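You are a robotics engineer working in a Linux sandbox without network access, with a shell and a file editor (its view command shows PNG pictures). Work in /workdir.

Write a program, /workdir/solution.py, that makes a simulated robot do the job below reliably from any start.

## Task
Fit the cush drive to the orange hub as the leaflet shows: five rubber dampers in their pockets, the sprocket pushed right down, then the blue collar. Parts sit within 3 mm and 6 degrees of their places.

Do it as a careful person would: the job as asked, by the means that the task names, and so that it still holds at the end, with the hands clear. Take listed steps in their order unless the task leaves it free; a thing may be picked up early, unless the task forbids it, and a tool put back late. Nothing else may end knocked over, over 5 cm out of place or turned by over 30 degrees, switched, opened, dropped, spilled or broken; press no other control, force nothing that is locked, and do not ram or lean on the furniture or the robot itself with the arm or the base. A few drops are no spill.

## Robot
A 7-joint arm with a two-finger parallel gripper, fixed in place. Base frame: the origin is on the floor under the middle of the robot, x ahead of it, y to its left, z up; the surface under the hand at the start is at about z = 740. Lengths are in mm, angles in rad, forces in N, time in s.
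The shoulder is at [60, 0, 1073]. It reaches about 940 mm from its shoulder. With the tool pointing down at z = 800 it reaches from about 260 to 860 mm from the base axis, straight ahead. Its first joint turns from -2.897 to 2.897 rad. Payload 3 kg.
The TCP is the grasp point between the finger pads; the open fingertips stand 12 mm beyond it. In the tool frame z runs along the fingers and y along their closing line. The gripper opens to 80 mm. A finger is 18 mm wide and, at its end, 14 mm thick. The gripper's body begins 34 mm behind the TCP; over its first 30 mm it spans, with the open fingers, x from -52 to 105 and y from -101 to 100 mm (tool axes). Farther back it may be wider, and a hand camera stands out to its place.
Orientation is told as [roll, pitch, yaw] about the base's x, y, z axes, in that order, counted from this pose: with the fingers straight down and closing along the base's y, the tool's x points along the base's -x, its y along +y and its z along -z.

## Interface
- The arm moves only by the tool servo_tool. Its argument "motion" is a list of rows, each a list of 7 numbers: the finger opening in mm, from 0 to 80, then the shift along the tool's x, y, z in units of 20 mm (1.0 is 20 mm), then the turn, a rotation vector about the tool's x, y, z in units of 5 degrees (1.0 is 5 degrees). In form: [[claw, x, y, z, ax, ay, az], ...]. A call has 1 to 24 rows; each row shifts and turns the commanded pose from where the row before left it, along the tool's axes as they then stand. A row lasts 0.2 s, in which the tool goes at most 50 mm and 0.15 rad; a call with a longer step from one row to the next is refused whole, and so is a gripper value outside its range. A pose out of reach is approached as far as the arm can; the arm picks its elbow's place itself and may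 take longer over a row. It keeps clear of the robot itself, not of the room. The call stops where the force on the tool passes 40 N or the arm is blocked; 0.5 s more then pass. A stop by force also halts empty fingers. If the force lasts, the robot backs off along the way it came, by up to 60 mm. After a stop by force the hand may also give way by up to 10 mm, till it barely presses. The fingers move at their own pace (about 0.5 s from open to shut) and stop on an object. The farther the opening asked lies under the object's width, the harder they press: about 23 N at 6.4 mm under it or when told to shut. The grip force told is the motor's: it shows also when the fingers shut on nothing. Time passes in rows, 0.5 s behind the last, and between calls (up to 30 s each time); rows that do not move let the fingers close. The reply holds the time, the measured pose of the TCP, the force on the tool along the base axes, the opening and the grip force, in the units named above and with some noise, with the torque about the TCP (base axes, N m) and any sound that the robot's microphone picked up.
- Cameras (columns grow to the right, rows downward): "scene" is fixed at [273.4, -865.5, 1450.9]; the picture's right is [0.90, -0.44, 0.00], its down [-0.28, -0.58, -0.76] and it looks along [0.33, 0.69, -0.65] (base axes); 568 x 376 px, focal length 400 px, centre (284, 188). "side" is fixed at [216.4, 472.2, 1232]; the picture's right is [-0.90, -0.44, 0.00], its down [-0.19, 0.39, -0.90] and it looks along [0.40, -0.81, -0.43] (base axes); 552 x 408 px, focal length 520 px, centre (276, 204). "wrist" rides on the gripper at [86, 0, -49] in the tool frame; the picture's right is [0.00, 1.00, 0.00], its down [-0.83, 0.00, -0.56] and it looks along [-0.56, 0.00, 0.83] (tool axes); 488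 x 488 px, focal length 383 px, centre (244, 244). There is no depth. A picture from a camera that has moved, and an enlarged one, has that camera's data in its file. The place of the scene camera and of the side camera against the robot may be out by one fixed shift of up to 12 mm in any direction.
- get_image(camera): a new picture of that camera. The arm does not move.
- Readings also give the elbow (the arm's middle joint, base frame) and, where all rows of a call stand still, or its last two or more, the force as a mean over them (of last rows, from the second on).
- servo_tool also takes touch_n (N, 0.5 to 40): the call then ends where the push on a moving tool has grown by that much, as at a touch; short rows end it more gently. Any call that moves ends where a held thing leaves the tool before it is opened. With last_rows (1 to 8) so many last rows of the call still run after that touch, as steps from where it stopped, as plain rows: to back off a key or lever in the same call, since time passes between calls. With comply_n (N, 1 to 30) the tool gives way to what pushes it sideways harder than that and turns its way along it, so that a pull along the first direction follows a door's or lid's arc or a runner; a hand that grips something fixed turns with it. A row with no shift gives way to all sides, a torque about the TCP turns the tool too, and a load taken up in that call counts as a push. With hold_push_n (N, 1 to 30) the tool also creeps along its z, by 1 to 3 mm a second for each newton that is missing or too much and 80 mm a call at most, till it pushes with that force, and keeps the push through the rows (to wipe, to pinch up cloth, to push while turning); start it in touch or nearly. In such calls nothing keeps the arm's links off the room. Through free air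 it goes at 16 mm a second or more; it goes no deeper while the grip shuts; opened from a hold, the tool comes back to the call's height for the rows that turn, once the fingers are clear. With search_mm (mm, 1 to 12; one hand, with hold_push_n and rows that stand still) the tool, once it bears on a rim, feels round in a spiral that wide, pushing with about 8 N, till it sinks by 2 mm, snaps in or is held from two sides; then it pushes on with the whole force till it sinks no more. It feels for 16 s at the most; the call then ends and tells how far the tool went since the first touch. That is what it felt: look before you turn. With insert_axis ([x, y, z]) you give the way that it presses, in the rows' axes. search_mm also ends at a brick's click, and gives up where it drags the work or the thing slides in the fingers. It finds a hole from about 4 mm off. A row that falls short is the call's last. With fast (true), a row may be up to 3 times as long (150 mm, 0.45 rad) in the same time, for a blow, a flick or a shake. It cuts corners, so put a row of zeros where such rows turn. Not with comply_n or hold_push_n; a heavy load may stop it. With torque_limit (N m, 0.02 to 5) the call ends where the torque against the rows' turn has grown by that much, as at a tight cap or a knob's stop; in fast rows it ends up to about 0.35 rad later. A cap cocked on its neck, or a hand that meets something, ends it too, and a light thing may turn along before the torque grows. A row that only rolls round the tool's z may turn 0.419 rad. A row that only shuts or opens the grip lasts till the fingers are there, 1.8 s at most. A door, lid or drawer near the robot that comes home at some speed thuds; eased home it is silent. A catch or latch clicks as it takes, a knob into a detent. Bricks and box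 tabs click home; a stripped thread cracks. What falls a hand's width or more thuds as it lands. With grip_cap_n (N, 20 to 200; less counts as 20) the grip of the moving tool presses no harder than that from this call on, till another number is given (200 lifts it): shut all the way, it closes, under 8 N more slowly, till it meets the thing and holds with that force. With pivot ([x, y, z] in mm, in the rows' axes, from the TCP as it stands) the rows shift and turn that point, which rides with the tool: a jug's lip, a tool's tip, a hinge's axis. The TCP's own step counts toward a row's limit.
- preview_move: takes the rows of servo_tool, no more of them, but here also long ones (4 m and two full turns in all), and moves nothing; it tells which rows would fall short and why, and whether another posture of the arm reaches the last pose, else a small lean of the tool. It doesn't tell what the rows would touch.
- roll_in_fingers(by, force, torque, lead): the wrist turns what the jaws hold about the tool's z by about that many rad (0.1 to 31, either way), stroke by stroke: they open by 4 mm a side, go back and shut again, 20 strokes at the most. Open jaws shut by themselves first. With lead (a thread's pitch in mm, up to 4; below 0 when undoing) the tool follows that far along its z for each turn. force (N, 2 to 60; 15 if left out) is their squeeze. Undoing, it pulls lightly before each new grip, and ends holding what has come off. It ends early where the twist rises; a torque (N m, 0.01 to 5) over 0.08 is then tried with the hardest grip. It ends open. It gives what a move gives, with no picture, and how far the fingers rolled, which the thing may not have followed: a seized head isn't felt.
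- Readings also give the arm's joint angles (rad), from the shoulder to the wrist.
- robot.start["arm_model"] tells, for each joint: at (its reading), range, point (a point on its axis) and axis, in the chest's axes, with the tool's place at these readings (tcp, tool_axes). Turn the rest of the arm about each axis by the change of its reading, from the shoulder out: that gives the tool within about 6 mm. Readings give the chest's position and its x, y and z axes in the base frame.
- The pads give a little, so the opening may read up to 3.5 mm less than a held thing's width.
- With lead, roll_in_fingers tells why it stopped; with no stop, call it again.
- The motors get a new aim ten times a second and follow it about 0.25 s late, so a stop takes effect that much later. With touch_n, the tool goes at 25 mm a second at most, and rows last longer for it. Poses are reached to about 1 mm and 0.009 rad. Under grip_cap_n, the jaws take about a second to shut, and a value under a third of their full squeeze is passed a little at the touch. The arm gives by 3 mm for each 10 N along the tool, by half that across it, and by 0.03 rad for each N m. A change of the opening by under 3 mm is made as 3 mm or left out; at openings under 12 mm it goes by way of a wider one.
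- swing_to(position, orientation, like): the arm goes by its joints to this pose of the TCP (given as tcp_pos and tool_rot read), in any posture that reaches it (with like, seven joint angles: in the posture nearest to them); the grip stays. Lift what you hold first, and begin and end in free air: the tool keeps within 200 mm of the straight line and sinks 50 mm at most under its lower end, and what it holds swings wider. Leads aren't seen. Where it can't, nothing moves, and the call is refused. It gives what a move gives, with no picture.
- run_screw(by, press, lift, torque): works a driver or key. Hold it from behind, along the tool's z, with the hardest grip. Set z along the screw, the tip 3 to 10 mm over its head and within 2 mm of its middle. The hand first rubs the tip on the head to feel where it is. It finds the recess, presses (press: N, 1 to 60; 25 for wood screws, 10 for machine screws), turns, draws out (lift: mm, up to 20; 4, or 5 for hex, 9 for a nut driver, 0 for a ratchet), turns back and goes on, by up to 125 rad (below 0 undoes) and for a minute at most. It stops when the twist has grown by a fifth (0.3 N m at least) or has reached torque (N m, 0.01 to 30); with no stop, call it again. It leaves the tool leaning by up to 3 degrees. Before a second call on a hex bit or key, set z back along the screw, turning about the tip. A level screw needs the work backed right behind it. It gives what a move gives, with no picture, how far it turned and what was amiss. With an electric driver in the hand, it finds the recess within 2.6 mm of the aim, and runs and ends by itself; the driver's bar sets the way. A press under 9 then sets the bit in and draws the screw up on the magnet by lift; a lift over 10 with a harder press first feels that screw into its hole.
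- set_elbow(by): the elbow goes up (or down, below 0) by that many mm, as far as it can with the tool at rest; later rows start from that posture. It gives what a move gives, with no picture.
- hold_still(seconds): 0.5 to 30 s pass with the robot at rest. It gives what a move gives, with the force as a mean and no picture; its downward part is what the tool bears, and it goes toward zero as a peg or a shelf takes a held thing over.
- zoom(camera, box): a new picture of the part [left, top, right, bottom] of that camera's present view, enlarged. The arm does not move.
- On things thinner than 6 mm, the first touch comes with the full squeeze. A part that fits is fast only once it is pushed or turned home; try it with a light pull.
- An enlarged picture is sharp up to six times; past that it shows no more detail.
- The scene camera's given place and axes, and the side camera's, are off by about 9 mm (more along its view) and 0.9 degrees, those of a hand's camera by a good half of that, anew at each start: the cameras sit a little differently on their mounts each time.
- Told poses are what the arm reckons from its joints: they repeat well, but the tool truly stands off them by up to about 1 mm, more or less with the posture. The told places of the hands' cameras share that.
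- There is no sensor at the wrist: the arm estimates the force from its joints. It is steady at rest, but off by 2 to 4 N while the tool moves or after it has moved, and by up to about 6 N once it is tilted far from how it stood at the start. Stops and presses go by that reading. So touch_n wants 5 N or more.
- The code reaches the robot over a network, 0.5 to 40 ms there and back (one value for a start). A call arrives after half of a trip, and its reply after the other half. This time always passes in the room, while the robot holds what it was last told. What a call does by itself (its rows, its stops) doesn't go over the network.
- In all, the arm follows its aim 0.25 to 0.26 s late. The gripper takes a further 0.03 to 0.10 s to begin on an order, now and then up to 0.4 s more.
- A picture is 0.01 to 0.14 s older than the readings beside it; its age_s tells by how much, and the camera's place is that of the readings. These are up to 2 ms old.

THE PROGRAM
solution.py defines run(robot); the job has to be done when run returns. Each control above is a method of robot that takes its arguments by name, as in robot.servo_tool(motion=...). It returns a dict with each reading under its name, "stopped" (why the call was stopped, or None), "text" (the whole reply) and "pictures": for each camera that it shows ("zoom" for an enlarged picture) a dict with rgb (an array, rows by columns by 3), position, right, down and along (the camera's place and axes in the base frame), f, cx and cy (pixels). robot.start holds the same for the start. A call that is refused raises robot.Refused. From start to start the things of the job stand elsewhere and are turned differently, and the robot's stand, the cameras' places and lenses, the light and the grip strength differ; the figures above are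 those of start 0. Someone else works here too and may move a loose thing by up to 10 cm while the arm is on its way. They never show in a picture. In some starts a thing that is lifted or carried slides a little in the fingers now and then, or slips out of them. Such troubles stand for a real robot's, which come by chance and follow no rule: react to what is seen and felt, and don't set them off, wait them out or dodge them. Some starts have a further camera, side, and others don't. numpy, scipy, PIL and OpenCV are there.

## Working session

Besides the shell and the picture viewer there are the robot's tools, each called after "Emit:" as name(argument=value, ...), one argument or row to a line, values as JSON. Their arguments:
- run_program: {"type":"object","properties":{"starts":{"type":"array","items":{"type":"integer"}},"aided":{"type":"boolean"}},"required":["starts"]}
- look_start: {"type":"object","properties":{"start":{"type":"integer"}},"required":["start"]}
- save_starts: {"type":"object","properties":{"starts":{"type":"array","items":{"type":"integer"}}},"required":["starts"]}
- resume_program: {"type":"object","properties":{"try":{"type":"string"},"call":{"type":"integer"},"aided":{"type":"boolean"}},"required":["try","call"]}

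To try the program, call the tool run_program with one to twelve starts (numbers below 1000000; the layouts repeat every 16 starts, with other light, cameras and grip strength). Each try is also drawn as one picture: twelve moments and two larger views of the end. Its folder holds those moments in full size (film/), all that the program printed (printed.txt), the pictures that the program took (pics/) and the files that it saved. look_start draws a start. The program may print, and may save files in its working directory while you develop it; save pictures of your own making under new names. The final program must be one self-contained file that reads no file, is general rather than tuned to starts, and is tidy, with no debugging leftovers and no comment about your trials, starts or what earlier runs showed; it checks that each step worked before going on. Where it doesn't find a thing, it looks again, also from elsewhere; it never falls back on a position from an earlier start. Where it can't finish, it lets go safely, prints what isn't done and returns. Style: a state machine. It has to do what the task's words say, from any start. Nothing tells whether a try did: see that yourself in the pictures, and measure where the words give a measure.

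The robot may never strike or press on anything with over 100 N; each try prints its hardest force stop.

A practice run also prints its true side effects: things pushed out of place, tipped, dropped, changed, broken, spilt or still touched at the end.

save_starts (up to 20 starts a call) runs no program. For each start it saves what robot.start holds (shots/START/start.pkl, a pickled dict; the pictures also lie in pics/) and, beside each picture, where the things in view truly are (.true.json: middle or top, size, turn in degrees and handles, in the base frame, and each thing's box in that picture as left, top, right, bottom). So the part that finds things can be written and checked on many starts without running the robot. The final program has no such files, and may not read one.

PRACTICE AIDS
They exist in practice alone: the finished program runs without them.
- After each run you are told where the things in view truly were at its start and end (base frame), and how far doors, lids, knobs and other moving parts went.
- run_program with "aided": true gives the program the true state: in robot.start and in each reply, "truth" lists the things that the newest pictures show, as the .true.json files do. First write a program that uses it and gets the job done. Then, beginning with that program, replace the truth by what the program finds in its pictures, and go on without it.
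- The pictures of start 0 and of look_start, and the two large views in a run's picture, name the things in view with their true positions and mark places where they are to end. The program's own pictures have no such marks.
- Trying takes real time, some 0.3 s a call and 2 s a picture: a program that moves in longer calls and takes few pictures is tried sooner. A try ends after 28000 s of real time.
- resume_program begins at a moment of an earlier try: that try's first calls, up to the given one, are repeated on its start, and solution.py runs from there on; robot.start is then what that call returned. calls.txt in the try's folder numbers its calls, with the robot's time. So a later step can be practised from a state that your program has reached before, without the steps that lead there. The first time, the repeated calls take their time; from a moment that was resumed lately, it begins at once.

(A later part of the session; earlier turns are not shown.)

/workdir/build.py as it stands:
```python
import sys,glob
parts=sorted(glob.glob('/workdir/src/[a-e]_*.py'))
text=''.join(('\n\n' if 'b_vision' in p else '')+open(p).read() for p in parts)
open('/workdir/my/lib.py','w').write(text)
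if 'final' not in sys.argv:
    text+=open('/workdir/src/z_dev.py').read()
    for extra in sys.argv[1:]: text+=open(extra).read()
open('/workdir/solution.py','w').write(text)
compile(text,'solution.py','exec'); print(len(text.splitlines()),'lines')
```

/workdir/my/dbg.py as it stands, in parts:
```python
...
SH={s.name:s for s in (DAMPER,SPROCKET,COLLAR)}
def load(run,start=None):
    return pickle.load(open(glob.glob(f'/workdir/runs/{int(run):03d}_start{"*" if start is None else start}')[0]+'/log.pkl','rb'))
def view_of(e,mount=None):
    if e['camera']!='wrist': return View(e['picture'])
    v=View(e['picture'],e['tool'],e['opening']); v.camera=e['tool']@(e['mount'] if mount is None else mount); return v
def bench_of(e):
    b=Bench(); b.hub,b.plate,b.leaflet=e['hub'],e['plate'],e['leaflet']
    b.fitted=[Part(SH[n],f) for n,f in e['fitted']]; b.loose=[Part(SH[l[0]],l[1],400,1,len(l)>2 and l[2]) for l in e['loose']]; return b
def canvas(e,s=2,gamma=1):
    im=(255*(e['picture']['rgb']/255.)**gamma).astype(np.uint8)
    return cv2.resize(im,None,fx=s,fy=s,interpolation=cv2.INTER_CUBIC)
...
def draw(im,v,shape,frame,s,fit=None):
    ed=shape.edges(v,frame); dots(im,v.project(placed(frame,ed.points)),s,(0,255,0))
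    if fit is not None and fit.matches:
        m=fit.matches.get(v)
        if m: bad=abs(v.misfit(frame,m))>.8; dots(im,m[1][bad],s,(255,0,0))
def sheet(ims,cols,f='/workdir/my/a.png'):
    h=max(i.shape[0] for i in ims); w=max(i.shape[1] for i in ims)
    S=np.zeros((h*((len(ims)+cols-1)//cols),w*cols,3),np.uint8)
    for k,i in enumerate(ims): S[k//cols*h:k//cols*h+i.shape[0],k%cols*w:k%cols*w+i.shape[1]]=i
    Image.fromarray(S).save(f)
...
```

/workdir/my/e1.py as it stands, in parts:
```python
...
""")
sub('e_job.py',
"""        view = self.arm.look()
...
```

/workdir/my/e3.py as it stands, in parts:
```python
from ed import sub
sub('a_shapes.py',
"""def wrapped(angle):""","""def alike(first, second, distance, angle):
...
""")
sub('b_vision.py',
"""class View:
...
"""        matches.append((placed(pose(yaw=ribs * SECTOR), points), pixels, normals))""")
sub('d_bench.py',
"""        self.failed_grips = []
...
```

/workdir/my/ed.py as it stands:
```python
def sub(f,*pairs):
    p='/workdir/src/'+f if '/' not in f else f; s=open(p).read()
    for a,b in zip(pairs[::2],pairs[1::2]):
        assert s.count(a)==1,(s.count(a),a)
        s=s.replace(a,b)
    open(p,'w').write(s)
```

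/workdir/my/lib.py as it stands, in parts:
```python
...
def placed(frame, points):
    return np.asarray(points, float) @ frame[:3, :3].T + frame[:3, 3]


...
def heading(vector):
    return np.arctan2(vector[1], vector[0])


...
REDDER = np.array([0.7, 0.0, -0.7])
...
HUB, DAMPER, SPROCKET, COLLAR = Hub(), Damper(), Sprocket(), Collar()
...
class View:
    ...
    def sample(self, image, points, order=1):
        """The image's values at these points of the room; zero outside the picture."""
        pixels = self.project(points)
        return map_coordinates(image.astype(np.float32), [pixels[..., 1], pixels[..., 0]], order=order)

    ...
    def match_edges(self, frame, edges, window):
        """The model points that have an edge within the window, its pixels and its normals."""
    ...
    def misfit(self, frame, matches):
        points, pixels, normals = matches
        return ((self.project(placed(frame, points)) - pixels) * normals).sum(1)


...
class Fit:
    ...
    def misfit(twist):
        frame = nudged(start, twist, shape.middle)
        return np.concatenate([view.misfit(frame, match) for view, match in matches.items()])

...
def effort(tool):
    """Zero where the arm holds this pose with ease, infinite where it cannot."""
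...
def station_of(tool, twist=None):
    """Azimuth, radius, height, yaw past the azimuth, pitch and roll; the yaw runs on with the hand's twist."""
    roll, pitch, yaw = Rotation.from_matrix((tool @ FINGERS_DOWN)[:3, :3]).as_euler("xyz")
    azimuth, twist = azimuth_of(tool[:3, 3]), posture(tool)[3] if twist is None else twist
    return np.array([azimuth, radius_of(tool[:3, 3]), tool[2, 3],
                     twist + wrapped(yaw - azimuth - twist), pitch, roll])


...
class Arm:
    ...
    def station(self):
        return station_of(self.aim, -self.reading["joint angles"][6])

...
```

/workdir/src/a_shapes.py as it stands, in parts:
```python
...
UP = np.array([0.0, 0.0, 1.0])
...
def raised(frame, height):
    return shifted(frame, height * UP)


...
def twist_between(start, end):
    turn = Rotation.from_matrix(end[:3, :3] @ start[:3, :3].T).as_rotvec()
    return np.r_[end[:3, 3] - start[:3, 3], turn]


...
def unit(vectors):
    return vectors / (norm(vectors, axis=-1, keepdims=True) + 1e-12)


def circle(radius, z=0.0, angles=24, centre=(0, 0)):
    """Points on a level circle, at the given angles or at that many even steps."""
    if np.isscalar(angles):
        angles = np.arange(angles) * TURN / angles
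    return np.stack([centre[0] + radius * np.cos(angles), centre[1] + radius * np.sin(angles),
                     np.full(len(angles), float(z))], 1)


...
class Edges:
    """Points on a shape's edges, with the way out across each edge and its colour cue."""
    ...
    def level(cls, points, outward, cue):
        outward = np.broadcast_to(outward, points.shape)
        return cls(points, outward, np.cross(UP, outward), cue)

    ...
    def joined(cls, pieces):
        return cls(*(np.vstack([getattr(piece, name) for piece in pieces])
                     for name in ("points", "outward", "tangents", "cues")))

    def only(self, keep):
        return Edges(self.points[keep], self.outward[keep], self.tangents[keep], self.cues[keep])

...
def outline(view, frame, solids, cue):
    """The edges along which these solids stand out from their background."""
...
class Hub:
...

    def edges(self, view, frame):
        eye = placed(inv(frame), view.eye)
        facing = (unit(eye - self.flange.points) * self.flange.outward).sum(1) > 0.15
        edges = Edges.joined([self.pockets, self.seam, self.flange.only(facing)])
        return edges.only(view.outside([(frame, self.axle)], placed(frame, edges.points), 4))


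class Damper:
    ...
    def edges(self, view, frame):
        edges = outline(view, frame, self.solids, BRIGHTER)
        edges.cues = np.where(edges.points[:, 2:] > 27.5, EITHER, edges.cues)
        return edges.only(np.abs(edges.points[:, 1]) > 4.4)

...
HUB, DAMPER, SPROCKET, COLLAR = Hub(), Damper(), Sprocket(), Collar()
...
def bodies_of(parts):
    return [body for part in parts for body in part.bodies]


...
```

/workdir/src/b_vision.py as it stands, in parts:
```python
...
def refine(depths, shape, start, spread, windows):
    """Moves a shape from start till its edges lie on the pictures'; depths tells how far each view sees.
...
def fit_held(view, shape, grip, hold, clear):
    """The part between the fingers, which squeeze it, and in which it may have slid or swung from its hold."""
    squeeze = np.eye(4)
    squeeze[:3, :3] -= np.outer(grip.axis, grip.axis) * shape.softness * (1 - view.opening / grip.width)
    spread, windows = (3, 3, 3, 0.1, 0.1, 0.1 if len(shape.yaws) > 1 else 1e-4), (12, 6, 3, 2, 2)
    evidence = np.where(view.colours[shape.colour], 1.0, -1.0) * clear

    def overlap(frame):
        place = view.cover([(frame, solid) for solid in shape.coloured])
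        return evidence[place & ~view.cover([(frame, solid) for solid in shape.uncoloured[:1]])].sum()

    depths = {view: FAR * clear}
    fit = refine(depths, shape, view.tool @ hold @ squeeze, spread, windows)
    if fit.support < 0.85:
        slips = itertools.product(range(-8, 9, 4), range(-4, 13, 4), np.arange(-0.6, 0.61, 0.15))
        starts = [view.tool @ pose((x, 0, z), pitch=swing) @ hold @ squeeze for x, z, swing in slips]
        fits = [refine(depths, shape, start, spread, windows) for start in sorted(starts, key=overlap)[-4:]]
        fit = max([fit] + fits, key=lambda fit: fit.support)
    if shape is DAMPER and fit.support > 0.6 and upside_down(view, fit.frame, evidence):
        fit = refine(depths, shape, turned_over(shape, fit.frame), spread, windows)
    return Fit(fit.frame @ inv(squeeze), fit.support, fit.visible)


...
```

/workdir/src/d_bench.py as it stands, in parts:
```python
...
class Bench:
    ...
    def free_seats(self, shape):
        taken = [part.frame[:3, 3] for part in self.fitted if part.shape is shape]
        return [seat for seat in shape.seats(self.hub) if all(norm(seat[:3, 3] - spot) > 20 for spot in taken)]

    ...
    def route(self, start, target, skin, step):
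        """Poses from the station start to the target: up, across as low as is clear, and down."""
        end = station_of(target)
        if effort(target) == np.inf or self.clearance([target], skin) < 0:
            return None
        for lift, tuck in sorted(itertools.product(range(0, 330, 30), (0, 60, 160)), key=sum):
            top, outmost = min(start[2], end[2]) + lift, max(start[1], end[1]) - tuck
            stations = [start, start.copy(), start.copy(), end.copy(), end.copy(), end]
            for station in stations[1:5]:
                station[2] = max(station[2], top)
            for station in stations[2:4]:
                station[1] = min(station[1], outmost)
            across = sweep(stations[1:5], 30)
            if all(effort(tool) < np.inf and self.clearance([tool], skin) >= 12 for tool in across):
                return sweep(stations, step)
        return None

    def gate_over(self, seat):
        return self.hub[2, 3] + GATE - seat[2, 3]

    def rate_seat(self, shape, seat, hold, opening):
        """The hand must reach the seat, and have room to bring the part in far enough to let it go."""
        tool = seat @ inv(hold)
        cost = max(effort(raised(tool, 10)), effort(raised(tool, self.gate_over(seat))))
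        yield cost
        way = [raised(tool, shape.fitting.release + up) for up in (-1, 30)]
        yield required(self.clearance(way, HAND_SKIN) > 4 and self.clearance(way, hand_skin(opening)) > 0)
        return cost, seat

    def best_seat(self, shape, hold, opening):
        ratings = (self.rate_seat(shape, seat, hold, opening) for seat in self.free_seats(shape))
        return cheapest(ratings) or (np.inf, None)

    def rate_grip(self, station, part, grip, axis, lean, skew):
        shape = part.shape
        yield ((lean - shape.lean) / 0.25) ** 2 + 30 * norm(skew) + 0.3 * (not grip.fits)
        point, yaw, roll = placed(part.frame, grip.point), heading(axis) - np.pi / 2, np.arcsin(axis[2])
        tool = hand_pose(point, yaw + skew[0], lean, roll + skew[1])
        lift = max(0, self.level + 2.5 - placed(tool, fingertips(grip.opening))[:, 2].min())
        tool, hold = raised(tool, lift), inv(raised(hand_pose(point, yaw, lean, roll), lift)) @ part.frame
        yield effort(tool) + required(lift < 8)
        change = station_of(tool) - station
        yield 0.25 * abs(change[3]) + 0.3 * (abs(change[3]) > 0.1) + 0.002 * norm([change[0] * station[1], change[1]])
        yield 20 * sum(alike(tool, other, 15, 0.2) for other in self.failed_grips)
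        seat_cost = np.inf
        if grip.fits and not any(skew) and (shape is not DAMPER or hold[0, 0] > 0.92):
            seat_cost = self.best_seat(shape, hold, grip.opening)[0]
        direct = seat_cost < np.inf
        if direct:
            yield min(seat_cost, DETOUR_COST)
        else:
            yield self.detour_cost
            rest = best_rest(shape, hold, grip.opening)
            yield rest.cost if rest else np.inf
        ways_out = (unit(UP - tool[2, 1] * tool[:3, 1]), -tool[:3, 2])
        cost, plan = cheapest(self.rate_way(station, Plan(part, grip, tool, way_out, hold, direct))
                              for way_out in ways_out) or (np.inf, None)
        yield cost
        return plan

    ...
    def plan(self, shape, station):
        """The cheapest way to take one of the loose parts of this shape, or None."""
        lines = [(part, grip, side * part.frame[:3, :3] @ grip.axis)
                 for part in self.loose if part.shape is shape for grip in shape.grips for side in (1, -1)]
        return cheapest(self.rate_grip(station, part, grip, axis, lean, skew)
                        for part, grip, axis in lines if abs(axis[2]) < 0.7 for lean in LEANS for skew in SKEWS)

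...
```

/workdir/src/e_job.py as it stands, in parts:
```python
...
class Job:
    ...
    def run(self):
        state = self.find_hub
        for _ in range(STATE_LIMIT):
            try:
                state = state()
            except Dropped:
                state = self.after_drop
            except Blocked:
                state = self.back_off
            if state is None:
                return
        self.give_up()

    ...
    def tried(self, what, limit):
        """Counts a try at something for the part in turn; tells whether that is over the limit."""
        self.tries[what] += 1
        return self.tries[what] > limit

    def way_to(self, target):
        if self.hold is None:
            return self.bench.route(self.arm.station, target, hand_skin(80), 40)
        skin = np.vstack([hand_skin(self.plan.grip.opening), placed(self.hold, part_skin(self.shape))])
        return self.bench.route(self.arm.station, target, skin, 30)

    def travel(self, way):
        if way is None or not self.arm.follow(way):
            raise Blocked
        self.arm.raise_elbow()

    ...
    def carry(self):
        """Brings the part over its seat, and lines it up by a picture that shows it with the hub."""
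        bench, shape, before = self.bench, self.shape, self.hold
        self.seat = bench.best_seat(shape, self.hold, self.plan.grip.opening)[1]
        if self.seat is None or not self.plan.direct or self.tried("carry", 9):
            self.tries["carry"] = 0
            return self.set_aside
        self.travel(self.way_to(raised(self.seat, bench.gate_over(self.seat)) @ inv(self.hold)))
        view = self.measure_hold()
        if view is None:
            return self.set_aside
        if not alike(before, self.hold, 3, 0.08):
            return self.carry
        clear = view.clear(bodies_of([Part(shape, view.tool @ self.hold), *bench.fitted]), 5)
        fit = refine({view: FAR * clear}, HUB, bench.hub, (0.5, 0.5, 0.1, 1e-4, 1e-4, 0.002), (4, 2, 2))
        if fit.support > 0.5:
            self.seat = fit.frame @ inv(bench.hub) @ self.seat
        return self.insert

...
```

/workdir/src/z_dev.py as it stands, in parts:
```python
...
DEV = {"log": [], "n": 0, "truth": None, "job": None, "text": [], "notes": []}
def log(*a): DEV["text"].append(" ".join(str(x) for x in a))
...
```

View /workdir/my/a.png

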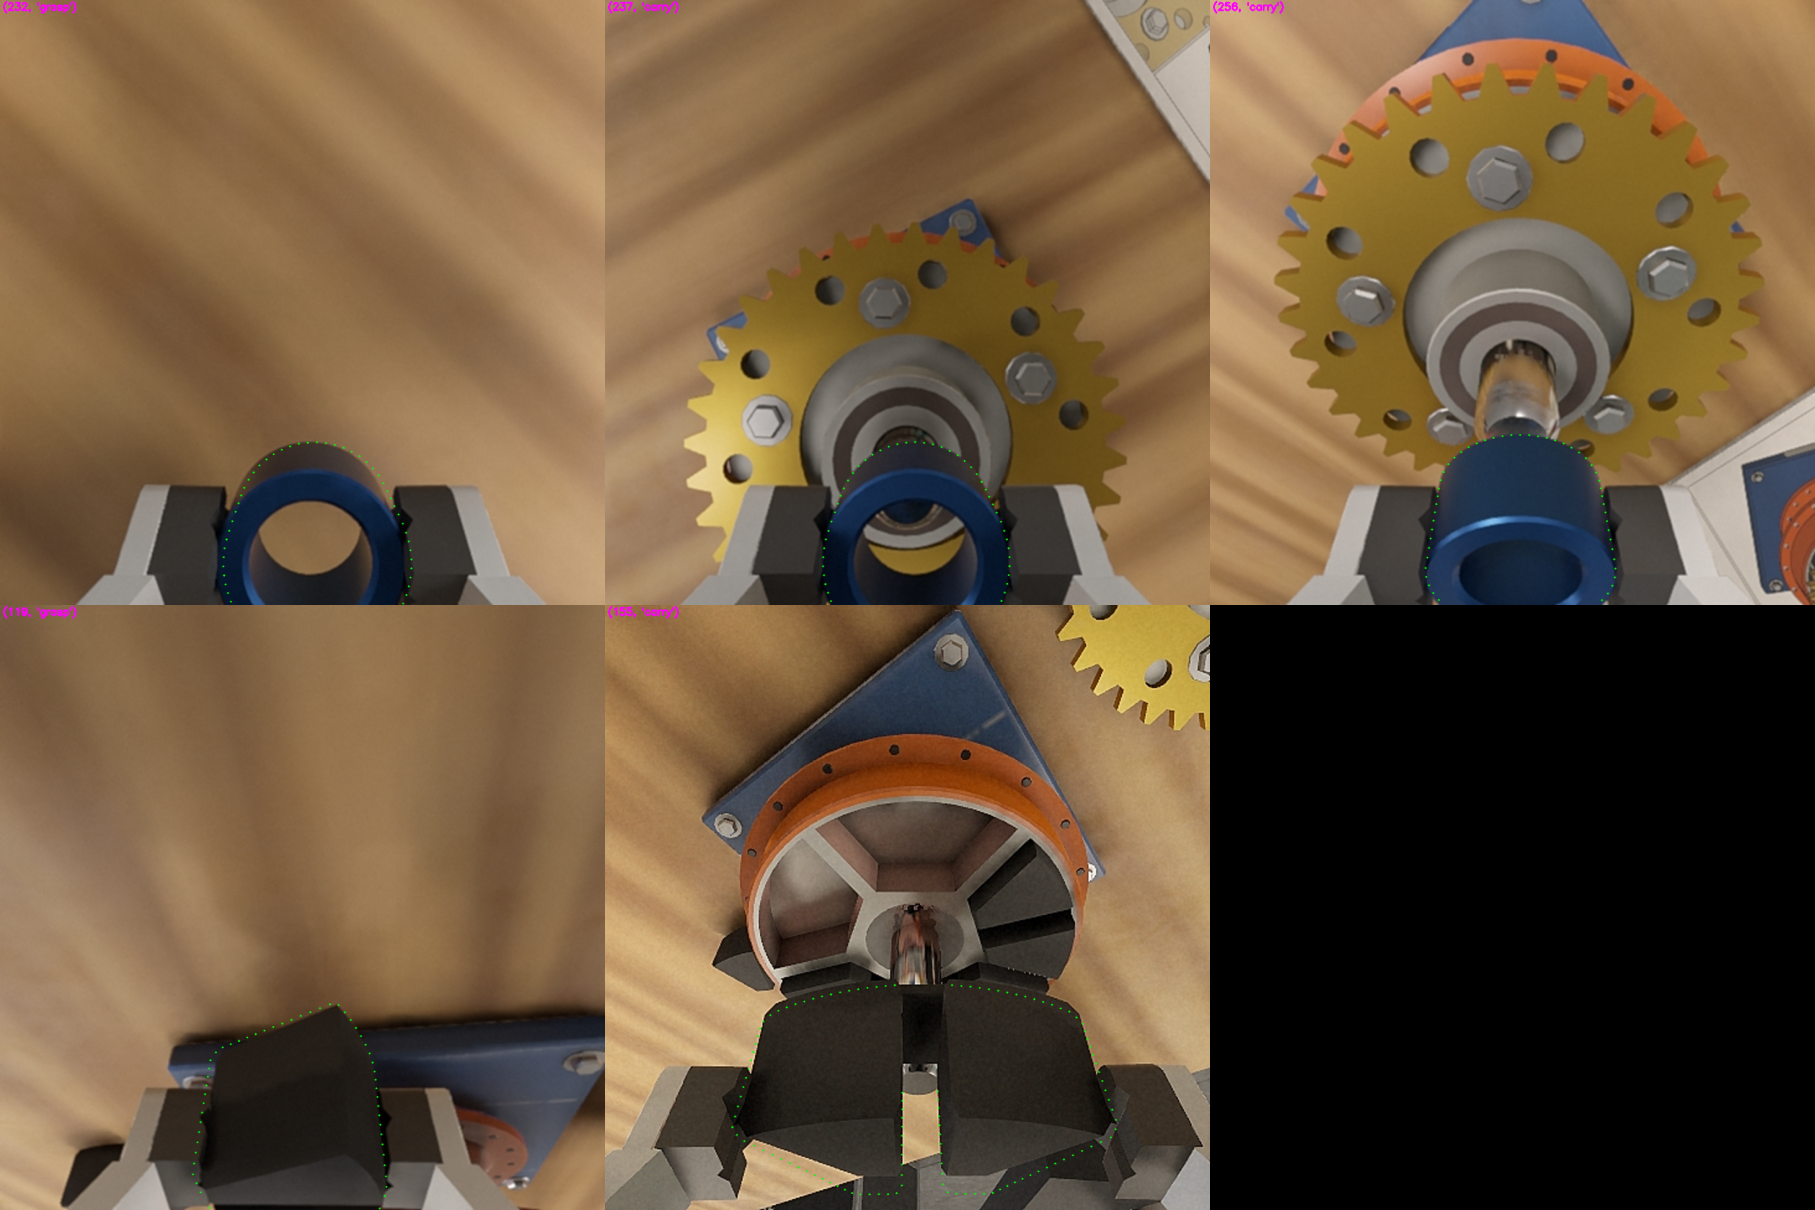

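```bash
cd /workdir/my; cat > t1.py <<'E'
from dbg import *
import glob
# radial colour profile on the collar's top face
for d in sorted(glob.glob('/workdir/runs/013_start*')):
    L=pickle.load(open(d+'/log.pkl','rb'))
    for e in L:
        if e['state']=='carry' and e['grip'] and e['grip'][0]=='collar':
            v=view_of(e); fr=e['tool']@e['hold']; eye=placed(inv(fr),v.eye); a0=heading(eye)
            out=[]
            for a in (a0+np.pi,a0+np.pi*0.6,a0-np.pi*.6):
                rs=np.arange(8,13.1,0.5)
                pts=placed(fr,np.array([(r*np.cos(a),r*np.sin(a),18) for r in rs]))
                out.append(np.round(v.sample(v.rgb@(-REDDER),pts)).astype(int))
            print(d[-7:],e['n'],*out)
E
python3 t1.py
```

```text
start10 237 [0 0 0 0 0 0 0 0 0 0 0] [ 4  4  3  2  3 19 31 30 22 18 17] [10 10  9  9 14 29 34 31 26 25 25]
start10 256 [0 0 0 0 0 0 0 0 0 0 0] [23 23 23 27 37 44 45 43 39 37 37] [29 29 30 33 43 47 47 45 43 41 41]
start12 350 [34 36 38 38 37 36 34 32 31 31 31] [20 21 26 35 42 43 41 37 33 32 32] [31 35 44 56 63 64 59 46 36 34 33]
start13 214 [24 26 27 27 27 27 27 28 28 28 28] [13 14 21 31 35 35 34 35 35 35 34] [19 21 31 43 49 51 47 36 29 27 27]
start14 298 [26 28 30 30 30 30 30 29 28 27 26] [17 18 21 34 38 39 36 32 30 31 31] [25 24 27 37 40 39 39 33 31 30 30]
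start15 241 [23 27 30 32 32 31 30 30 30 30 30] [15 15 17 27 35 36 35 31 30 30 30] [21 23 31 56 69 69 59 41 31 30 31]
_start8 281 [22 24 24 24 24 23 24 24 24 24 24] [17 19 35 50 51 47 40 30 26 26 25] [19 25 42 55 58 56 49 33 26 25 25]
```

```bash
cd /workdir; cat > my/p.py <<'E'
from ed import sub
sub('a_shapes.py','''    def edges(self, view, frame):
        return outline(view, frame, self.solids, REDDER)
''','''    def edges(self, view, frame):
        sight = unit(placed(inv(frame), view.eye) - self.middle)
        bore = Edges.level(circle(10.2, 9 + 8.4 * np.sign(sight[2]), 36), -circle(1, 0, 36), REDDER)
        near_side = (bore.outward @ sight < 0.2 * norm(sight[:2])) & (abs(sight[2]) > 0.4)
        return Edges.joined([outline(view, frame, self.solids, REDDER), bore.only(near_side)])
''')
sub('b_vision.py','''    fit = refine(depths, shape, view.tool @ hold @ squeeze, spread, windows)
    if fit.support < 0.85:
''','''    fit = max((refine(depths, shape, view.tool @ hold @ squeeze, spread, windows[skip:]) for skip in (0, 2)),
              key=lambda fit: fit.support)
    if fit.support < 0.85:
''')
E
cd my; python3 p.py; cd ..; python3 build.py; cd my; cat > t_held.py <<'E'
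from dbg import *
import glob
name=sys.argv[1]; minrun=int(sys.argv[2])
rows=[]
for d in sorted(glob.glob('/workdir/runs/*_start*')):
    if int(d.split('/')[-1][:3])<minrun: continue
    try: L=pickle.load(open(d+'/log.pkl','rb'))
    except Exception: continue
    for e in L:
        if e.get('hold') is not None and e.get('grip') and e['grip'][0]==name and e['camera']=='wrist':
            shape=SH[name]; b=bench_of(e); v=view_of(e)
            clear=v.clear(bodies_of(p for p in b.fitted+b.loose if p.shape is shape))
            f=fit_held(v,shape,shape.grips[e['grip'][1]],e['hold'],clear)
            dd=twist_between(e['hold'],inv(v.tool)@f.frame)*[1,1,1,57.3,57.3,57.3]
            th=[t for t in (e['truth'] or []) if name in t['name']]
            mid=placed(f.frame,shape.middle if shape is not SPROCKET else (0,0,28))
            err=min((mid-np.array(t['centre']) for t in th),key=norm) if th else np.zeros(3)
            rows.append((f.support,norm(err)))
            if len(sys.argv)>3 or f.support<0.8 or norm(err)>1.8: print(d[14:],e['n'],e['state'],'sup%.2f vis%.2f'%(f.support,f.visible),np.round(dd,1),np.round(err,1))
r=np.array(rows); print(len(r),'support',np.percentile(r[:,0],[5,25,50]),'err',np.percentile(r[:,1],[50,90,100]))
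E
python3 t_held.py collar 13 v; python3 t_held.py damper 13; python3 t_find.py collar 13 | tail -12
```

```text
1744 lines
013_start10 232 grasp sup0.93 vis0.48 [ 1.2 -1.1 -1.3 -0.2 -2.5 -0.1] [0.6 0.7 1.9]
013_start10 237 carry sup0.60 vis0.47 [ 1.8 -0.  -1.7 -0.5 -2.3 -0.4] [-0.3 -0.2  1.9]
013_start10 240 set_aside sup0.98 vis0.48 [ 1.6  0.  -1.5 -0.5 -2.1 -0.4] [-0.2 -0.3  1.6]
013_start10 253 grasp sup0.84 vis0.47 [ 0.2  0.   0.1 -0.  -0.2 -0. ] [0.  0.2 0.1]
013_start10 256 carry sup0.84 vis0.47 [ 0.5 -0.  -0.5  0.2 -0.6  0. ] [ 0.1 -0.2  0.1]
013_start11 256 grasp sup0.89 vis0.60 [ 0.8  0.  -0.6 -0.3 -2.5 -0.2] [ 0.8 -1.1  0.3]
013_start12 347 grasp sup0.86 vis0.65 [ 0.8 -0.6  1.3  0.  -0.5  0. ] [-0.3 -0.6 -1. ]
013_start12 350 carry sup0.88 vis0.65 [ 0.2 -0.  -0.1  0.3  0.   0. ] [ 0.8 -0.7 -1. ]
013_start13 211 grasp sup0.90 vis0.68 [ 0.4  0.6 -0.3 -0.3 -0.5  0. ] [ 0.4 -0.1 -0.4]
013_start13 214 carry sup0.92 vis0.68 [-0.3 -0.1  0.3  0.6 -0.2  0. ] [-0.2 -0.2 -0.3]
013_start14 295 grasp sup0.85 vis0.61 [ 0.4 -0.4 -0.3  0.2 -0.5  0. ] [ 0.2 -0.4 -0.8]
013_start14 298 carry sup0.84 vis0.62 [-0.2  0.   0.1  0.1 -0.1  0. ] [ 0.7 -0.3  0.2]
013_start15 238 grasp sup0.89 vis0.68 [ 0.3 -0.7 -0.3 -0.1 -0.7  0. ] [-0.3  0.6 -1.5]
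013_start15 241 carry sup0.92 vis0.68 [-0.1  0.   0.1 -0.1 -0.5  0. ] [-0.6  0.  -1. ]
013_start8 277 grasp sup0.88 vis0.56 [ 0.6  0.3 -0.4 -0.2 -0.5  0. ] [ 0.8 -0.5  0.6]
013_start8 281 carry sup0.82 vis0.56 [-0.1 -0.1  0.2  0.3 -0.3  0. ] [ 0.6 -0.4  0.7]
16 support [0.76 0.84 0.88] err [1.16 1.76 2.18]
013_start12 74 grasp sup1.00 vis0.84 [-0.1  0.4  0.1  0.  -0.4 -0.6] [ 1.6 -0.7 -0.9]
013_start12 119 grasp sup0.56 vis0.36 [-0.7  0.3 -0.2 -0.3 -0.3  0.6] [ 0.1 -0.1 -1.2]
013_start12 197 grasp sup1.00 vis0.83 [-0.3  0.1  0.1 -0.1 -0.3 -0. ] [ 1.2  0.5 -1.3]
013_start14 155 carry sup0.55 vis0.64 [ 1.7  0.1  0.8 -0.6 -0.2  0. ] [ 1.  -0.2  0.5]
013_start15 91 grasp sup1.00 vis0.81 [-0.9  0.1  0.1 -0.2 -0.4  0.2] [-0.4  0.1 -1.8]
013_start15 182 carry sup1.00 vis0.62 [-0.2 -0.   0.2  0.   0.2  0. ] [-0.8 -0.5 -2.1]
013_start8 203 grasp sup0.79 vis0.84 [ 0.2  0.   0.1  0.2  0.3 -0.2] [-0.2  0.1  0.1]
108 support [0.87 0.98 1.  ] err [0.91 1.56 2.28]
013_start10 
013_start11  miss#9@683 miss#55@612
013_start12  miss#64@579
013_start13 
013_start14 
013_start15 
013_start8 
Counter({'hit': 28, 'miss': 3})
```

```bash
cd /workdir/my; cat > t1.py <<'E'
from dbg import *
import glob
ims=[]
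for d in sorted(glob.glob('/workdir/runs/013_start*')):
    L=pickle.load(open(d+'/log.pkl','rb'))
    for e in L:
        if e['state'] in('carry','set_aside') and e['grip'] and e['grip'][0]=='collar':
            v=view_of(e); fr=e['tool']@e['hold']; sight=unit(placed(inv(fr),v.eye)-COLLAR.middle)
            bore=Edges.level(circle(10.2,17.4,36),-circle(1,0,36),REDDER); bore=bore.only(bore.outward@sight<0.2*norm(sight[:2]))
            m=v.match_edges(fr,bore,5); print(d[-7:],e['n'],np.round(-v.misfit(fr,m),1), '%.1f px/mm'%(v.focal/norm(v.eye-fr[:3,3])))
            if len(ims)<4:
                im=canvas(e,4,0.6); draw(im,v,COLLAR,fr,4); ims.append(im[-620:,600:1400])
sheet(ims,2)
E
python3 t1.py
```

```text
start10 237 [-1.  -0.1 -0.6 -1.3 -2.3 -2.3 -2.8 -3.3 -2.5 -2.2 -3.3 -2.  -2.4 -2.2 -2.2 -1.1 -1.1 -1.  -0.8 -0.5] 3.5 px/mm
start10 240 [-1.  -1.2 -1.2 -1.1 -1.3 -1.4 -1.5 -1.8 -1.7 -1.6 -2.1 -2.  -2.  -2.  -2.  -1.  -0.9 -0.8 -0.7 -0.6] 3.5 px/mm
start10 256 [-0.9 -0.8 -3.8 -2.2 -1.3 -0.7 -0.4  0.2  0.2  0.5  0.1  0.2 -0.3 -0.4 -1.3 -2.4 -3.5 -5.2 -0.6 -0.7] 3.7 px/mm
start12 350 [ 1.   0.4 -0.4 -2.  -2.5 -1.6 -0.5 -0.2  0.1  0.1  0.1  0.3  0.3  0.2 -0.2 -0.7 -1.6 -2.8 -0.   0.3  1. ] 3.3 px/mm
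start13 214 [ 0.6 -0.4 -1.1 -2.  -2.4 -1.7 -1.2 -1.2 -0.8 -0.6 -0.8 -0.6 -1.  -1.1 -1.4 -1.8 -3.1  0.8  1.2  1.2] 3.6 px/mm
start14 298 [ 0.8 -0.  -4.2 -2.9 -2.1 -1.  -1.1 -0.5 -0.1 -0.1 -0.2 -0.1 -0.4 -0.6 -1.2 -2.3 -3.2 -3.9 -5.2  0.4] 3.8 px/mm
start15 241 [ 0.9  0.4 -0.2 -0.8 -2.4 -1.7 -1.4 -1.1 -0.7 -0.6 -0.6 -0.8 -1.  -1.  -1.6 -2.3 -2.6 -3.9 -0.1  0.3  0.6] 3.5 px/mm
_start8 281 [-0.4 -0.5 -0.8 -1.4 -2.1 -3.1 -4.1  0.5  1.2  1.3  0.5 -0.3 -1.8 -0.9 -1.   0.2] 3.7 px/mm
```

View /workdir/my/a.png

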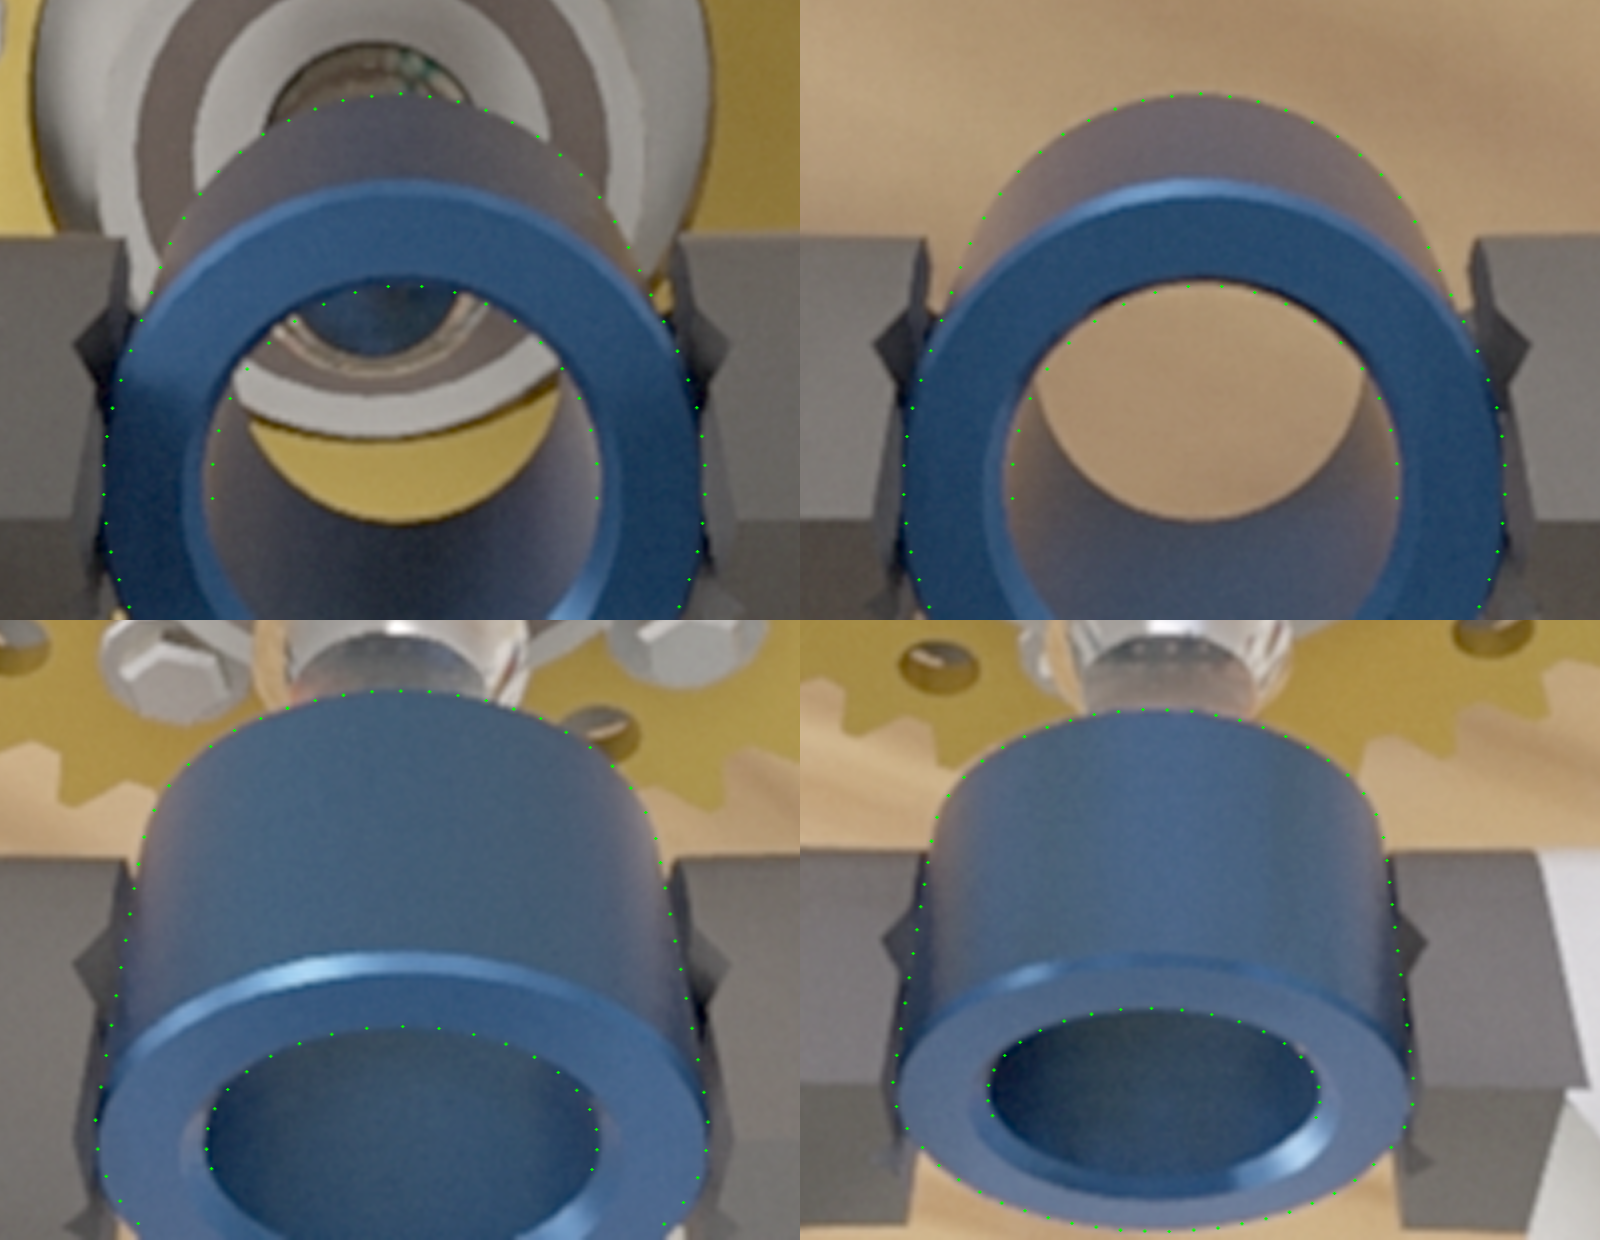

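```bash
cd /workdir; cat > my/p.py <<'E'
from ed import sub
sub('a_shapes.py','''        sight = unit(placed(inv(frame), view.eye) - self.middle)
        bore = Edges.level(circle(10.2, 9 + 8.4 * np.sign(sight[2]), 36), -circle(1, 0, 36), REDDER)
        near_side = (bore.outward @ sight < 0.2 * norm(sight[:2])) & (abs(sight[2]) > 0.4)
        return Edges.joined([outline(view, frame, self.solids, REDDER), bore.only(near_side)])
''','''        """The outline, and the near half of the bore: its lip where that hides the chamfer, else its throat."""
        sight, radial = unit(placed(inv(frame), view.eye) - self.middle), circle(1, 0, 36)
        chamfer = 1.2 * (radial @ sight > abs(sight[2]))[:, None]
        bore = (10.3 + chamfer) * radial + (7.8 + chamfer) * np.sign(sight[2]) * UP + self.middle
        near = (radial @ sight > -0.2 * norm(sight[:2])) & (abs(sight[2]) > 0.4)
        return Edges.joined([outline(view, frame, self.solids, REDDER), Edges.level(bore, -radial, REDDER).only(near)])
''')
E
cd my; python3 p.py; cd ..; python3 build.py; cd my;python3 t_held.py collar 13 v; python3 t_find.py collar 13 | tail -9
```

```text
1746 lines
013_start10 232 grasp sup0.93 vis0.48 [ 1.1 -1.1 -1.1 -0.2 -1.3 -0.1] [0.5 0.6 1.8]
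013_start10 237 carry sup0.63 vis0.48 [ 1.7  0.1 -1.4 -0.9 -1.1 -0.7] [-0.1 -0.2  1.6]
013_start10 240 set_aside sup0.98 vis0.48 [ 1.4  0.  -1.3 -0.4 -0.9 -0.3] [-0.  -0.2  1.3]
013_start10 253 grasp sup0.88 vis0.47 [ 0.9 -0.  -0.4  0.2  0.6  0. ] [-0.4 -0.1  0.6]
013_start10 256 carry sup0.90 vis0.46 [ 1.2  0.  -0.9 -0.1  0.3 -0. ] [-0.2 -0.6  0.6]
013_start11 256 grasp sup0.91 vis0.60 [ 0.7 -0.  -0.4 -0.1 -1.4 -0.1] [ 0.6 -1.   0.1]
013_start12 347 grasp sup0.95 vis0.65 [ 1.2 -0.6  1.1  0.3  0.1 -0. ] [-0.4 -0.3 -0.8]
013_start12 350 carry sup0.97 vis0.65 [ 0.6 -0.1 -0.3  0.4  0.7  0. ] [ 0.7 -0.5 -0.7]
013_start13 211 grasp sup0.95 vis0.68 [ 0.8  0.6 -0.6 -0.2  0.3 -0. ] [ 0.4  0.2 -0.2]
013_start13 214 carry sup0.98 vis0.68 [ 0.2 -0.1  0.   0.4  0.6 -0. ] [-0.4  0.  -0. ]
013_start14 295 grasp sup0.91 vis0.62 [ 0.8 -0.4 -0.5  0.1  0.2  0. ] [-0.1 -0.5 -0.6]
013_start14 298 carry sup0.84 vis0.63 [ 0.2  0.  -0.1 -0.   0.6  0. ] [ 0.5 -0.6  0.4]
013_start15 238 grasp sup0.95 vis0.68 [ 0.9 -0.7 -0.7  0.2  0.3 -0. ] [-0.5  0.9 -1.1]
013_start15 241 carry sup0.98 vis0.68 [ 0.4  0.  -0.2 -0.3  0.5 -0. ] [-1.   0.1 -0.6]
013_start8 277 grasp sup1.00 vis0.56 [ 1.1  0.3 -0.6 -0.1  0.4 -0. ] [ 1.1 -0.6  0.9]
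013_start8 281 carry sup0.86 vis0.56 [ 0.3 -0.1 -0.1  0.   0.6 -0.2] [ 0.8 -0.2  0.9]
16 support [0.79 0.9  0.94] err [1.15 1.56 2.02]
013_start10 
013_start11  miss#9@683 miss#55@612
013_start12  miss#64@579
013_start13 
013_start14 
013_start15 
013_start8 
Counter({'hit': 28, 'miss': 3})
```

```bash
cd /workdir; cat > my/p.py <<'E'
from ed import sub
sub('a_shapes.py','(10.3 + chamfer)','(10.4 + chamfer)')
sub('d_bench.py','''        """Poses from the station start to the target: up, across as low as is clear, and down."""
''','''        """Poses from the station start to the target: up, across as low as is clear, and down.

        Where reach demands it, the way across is tucked in toward the arm, or made with the hand upright.
        """
''','''        for lift, tuck in sorted(itertools.product(range(0, 330, 30), (0, 60, 160)), key=sum):
''','''        for lift, tuck, upright in sorted(itertools.product(range(0, 330, 30), (0, 60, 160), (0, 50)), key=sum):
''','''                station[1] = min(station[1], outmost)
''','''                station[1] = min(station[1], outmost)
                station[4:] *= not upright
''','''    def rate_seat(self, shape, seat, hold, opening):
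        """The hand must reach the seat, and have room to bring the part in far enough to let it go."""
        tool = seat @ inv(hold)
        cost = max(effort(raised(tool, 10)), effort(raised(tool, self.gate_over(seat))))
''','''    def rate_seat(self, station, shape, seat, hold, opening):
        """The hand must reach the seat, and have room to bring the part in far enough to let it go."""
        tool = seat @ inv(hold)
        cost = max(effort(raised(tool, 10)), effort(raised(tool, self.gate_over(seat))))
        cost += 0.1 * abs(station_of(tool)[3] - station[3])
''','''    def best_seat(self, shape, hold, opening):
        ratings = (self.rate_seat(shape, seat, hold, opening) for seat in self.free_seats(shape))
''','''    def best_seat(self, station, shape, hold, opening):
        ratings = (self.rate_seat(station, shape, seat, hold, opening) for seat in self.free_seats(shape))
''','''            seat_cost = self.best_seat(shape, hold, grip.opening)[0]
''','''            seat_cost = self.best_seat(station + change, shape, hold, grip.opening)[0]
''')
sub('e_job.py','''        self.seat = bench.best_seat(shape, self.hold, self.plan.grip.opening)[1]
        if self.seat is None or not self.plan.direct or self.tried("carry", 9):
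            self.tries["carry"] = 0
            return self.set_aside
        self.travel(self.way_to(raised(self.seat, bench.gate_over(self.seat)) @ inv(self.hold)))
''','''        self.seat = bench.best_seat(self.arm.station, shape, self.hold, self.plan.grip.opening)[1]
        way = None
        if self.seat is not None and self.plan.direct and not self.tried("carry", 9):
            way = self.way_to(raised(self.seat, bench.gate_over(self.seat)) @ inv(self.hold))
        if way is None:
            self.tries["carry"] = 0
            return self.set_aside
        self.travel(way)
''','''            except Blocked:
''','''            except (Blocked, self.arm.robot.Refused):
''')
E
cd my; python3 p.py; cd ..; python3 build.py
cat > my/drop.py <<'E'


# ---- forced drops for practice
DROP = dict(done=Counter(), rng=None)
DROP_LIMIT = {"damper": 1, "sprocket": 2, "collar": 2}
def _tamper(spy, k):
    job = DEV["job"]
    if DROP["rng"] is None or DEV["n"] < 3:
        DROP["rng"] = np.random.default_rng(int(abs(spy.start["tcp_pos"][0] * 10 + spy.start["tcp_pos"][1] * 1000)) + SEED); DROP["done"] = Counter()
    rng = DROP["rng"]
    if DEV["state"] != "carry" or not job.arm.held_width or len(k["motion"]) < 3: return k
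    key = (job.shape.name, len(job.bench.fitted))
    if DROP["done"][key] >= DROP_LIMIT[job.shape.name] or rng.random() > CHANCE[job.shape.name]: return k
    DROP["done"][key] += 1
    rows = [list(r) for r in k["motion"]]
    at = min(int(rng.integers(1, len(rows))), 17)
    out = rows[:at + 2]
    for r in out[at:]: r[0] = min(80, job.arm.opening + 14)
    out += [[min(80, job.arm.opening + 14)] + [0] * 6] + [[0] * 7] * 4
    log("   FORCED DROP row", at, "of", len(rows))
    return dict(k, motion=out)
DEV["tamper"] = _tamper
E
echo 'SEED = 0; CHANCE = {"damper": 0.6, "sprocket": 1, "collar": 1}' > my/seed.py; python3 build.py my/drop.py my/seed.py
```

```text
1754 lines
1777 lines
```

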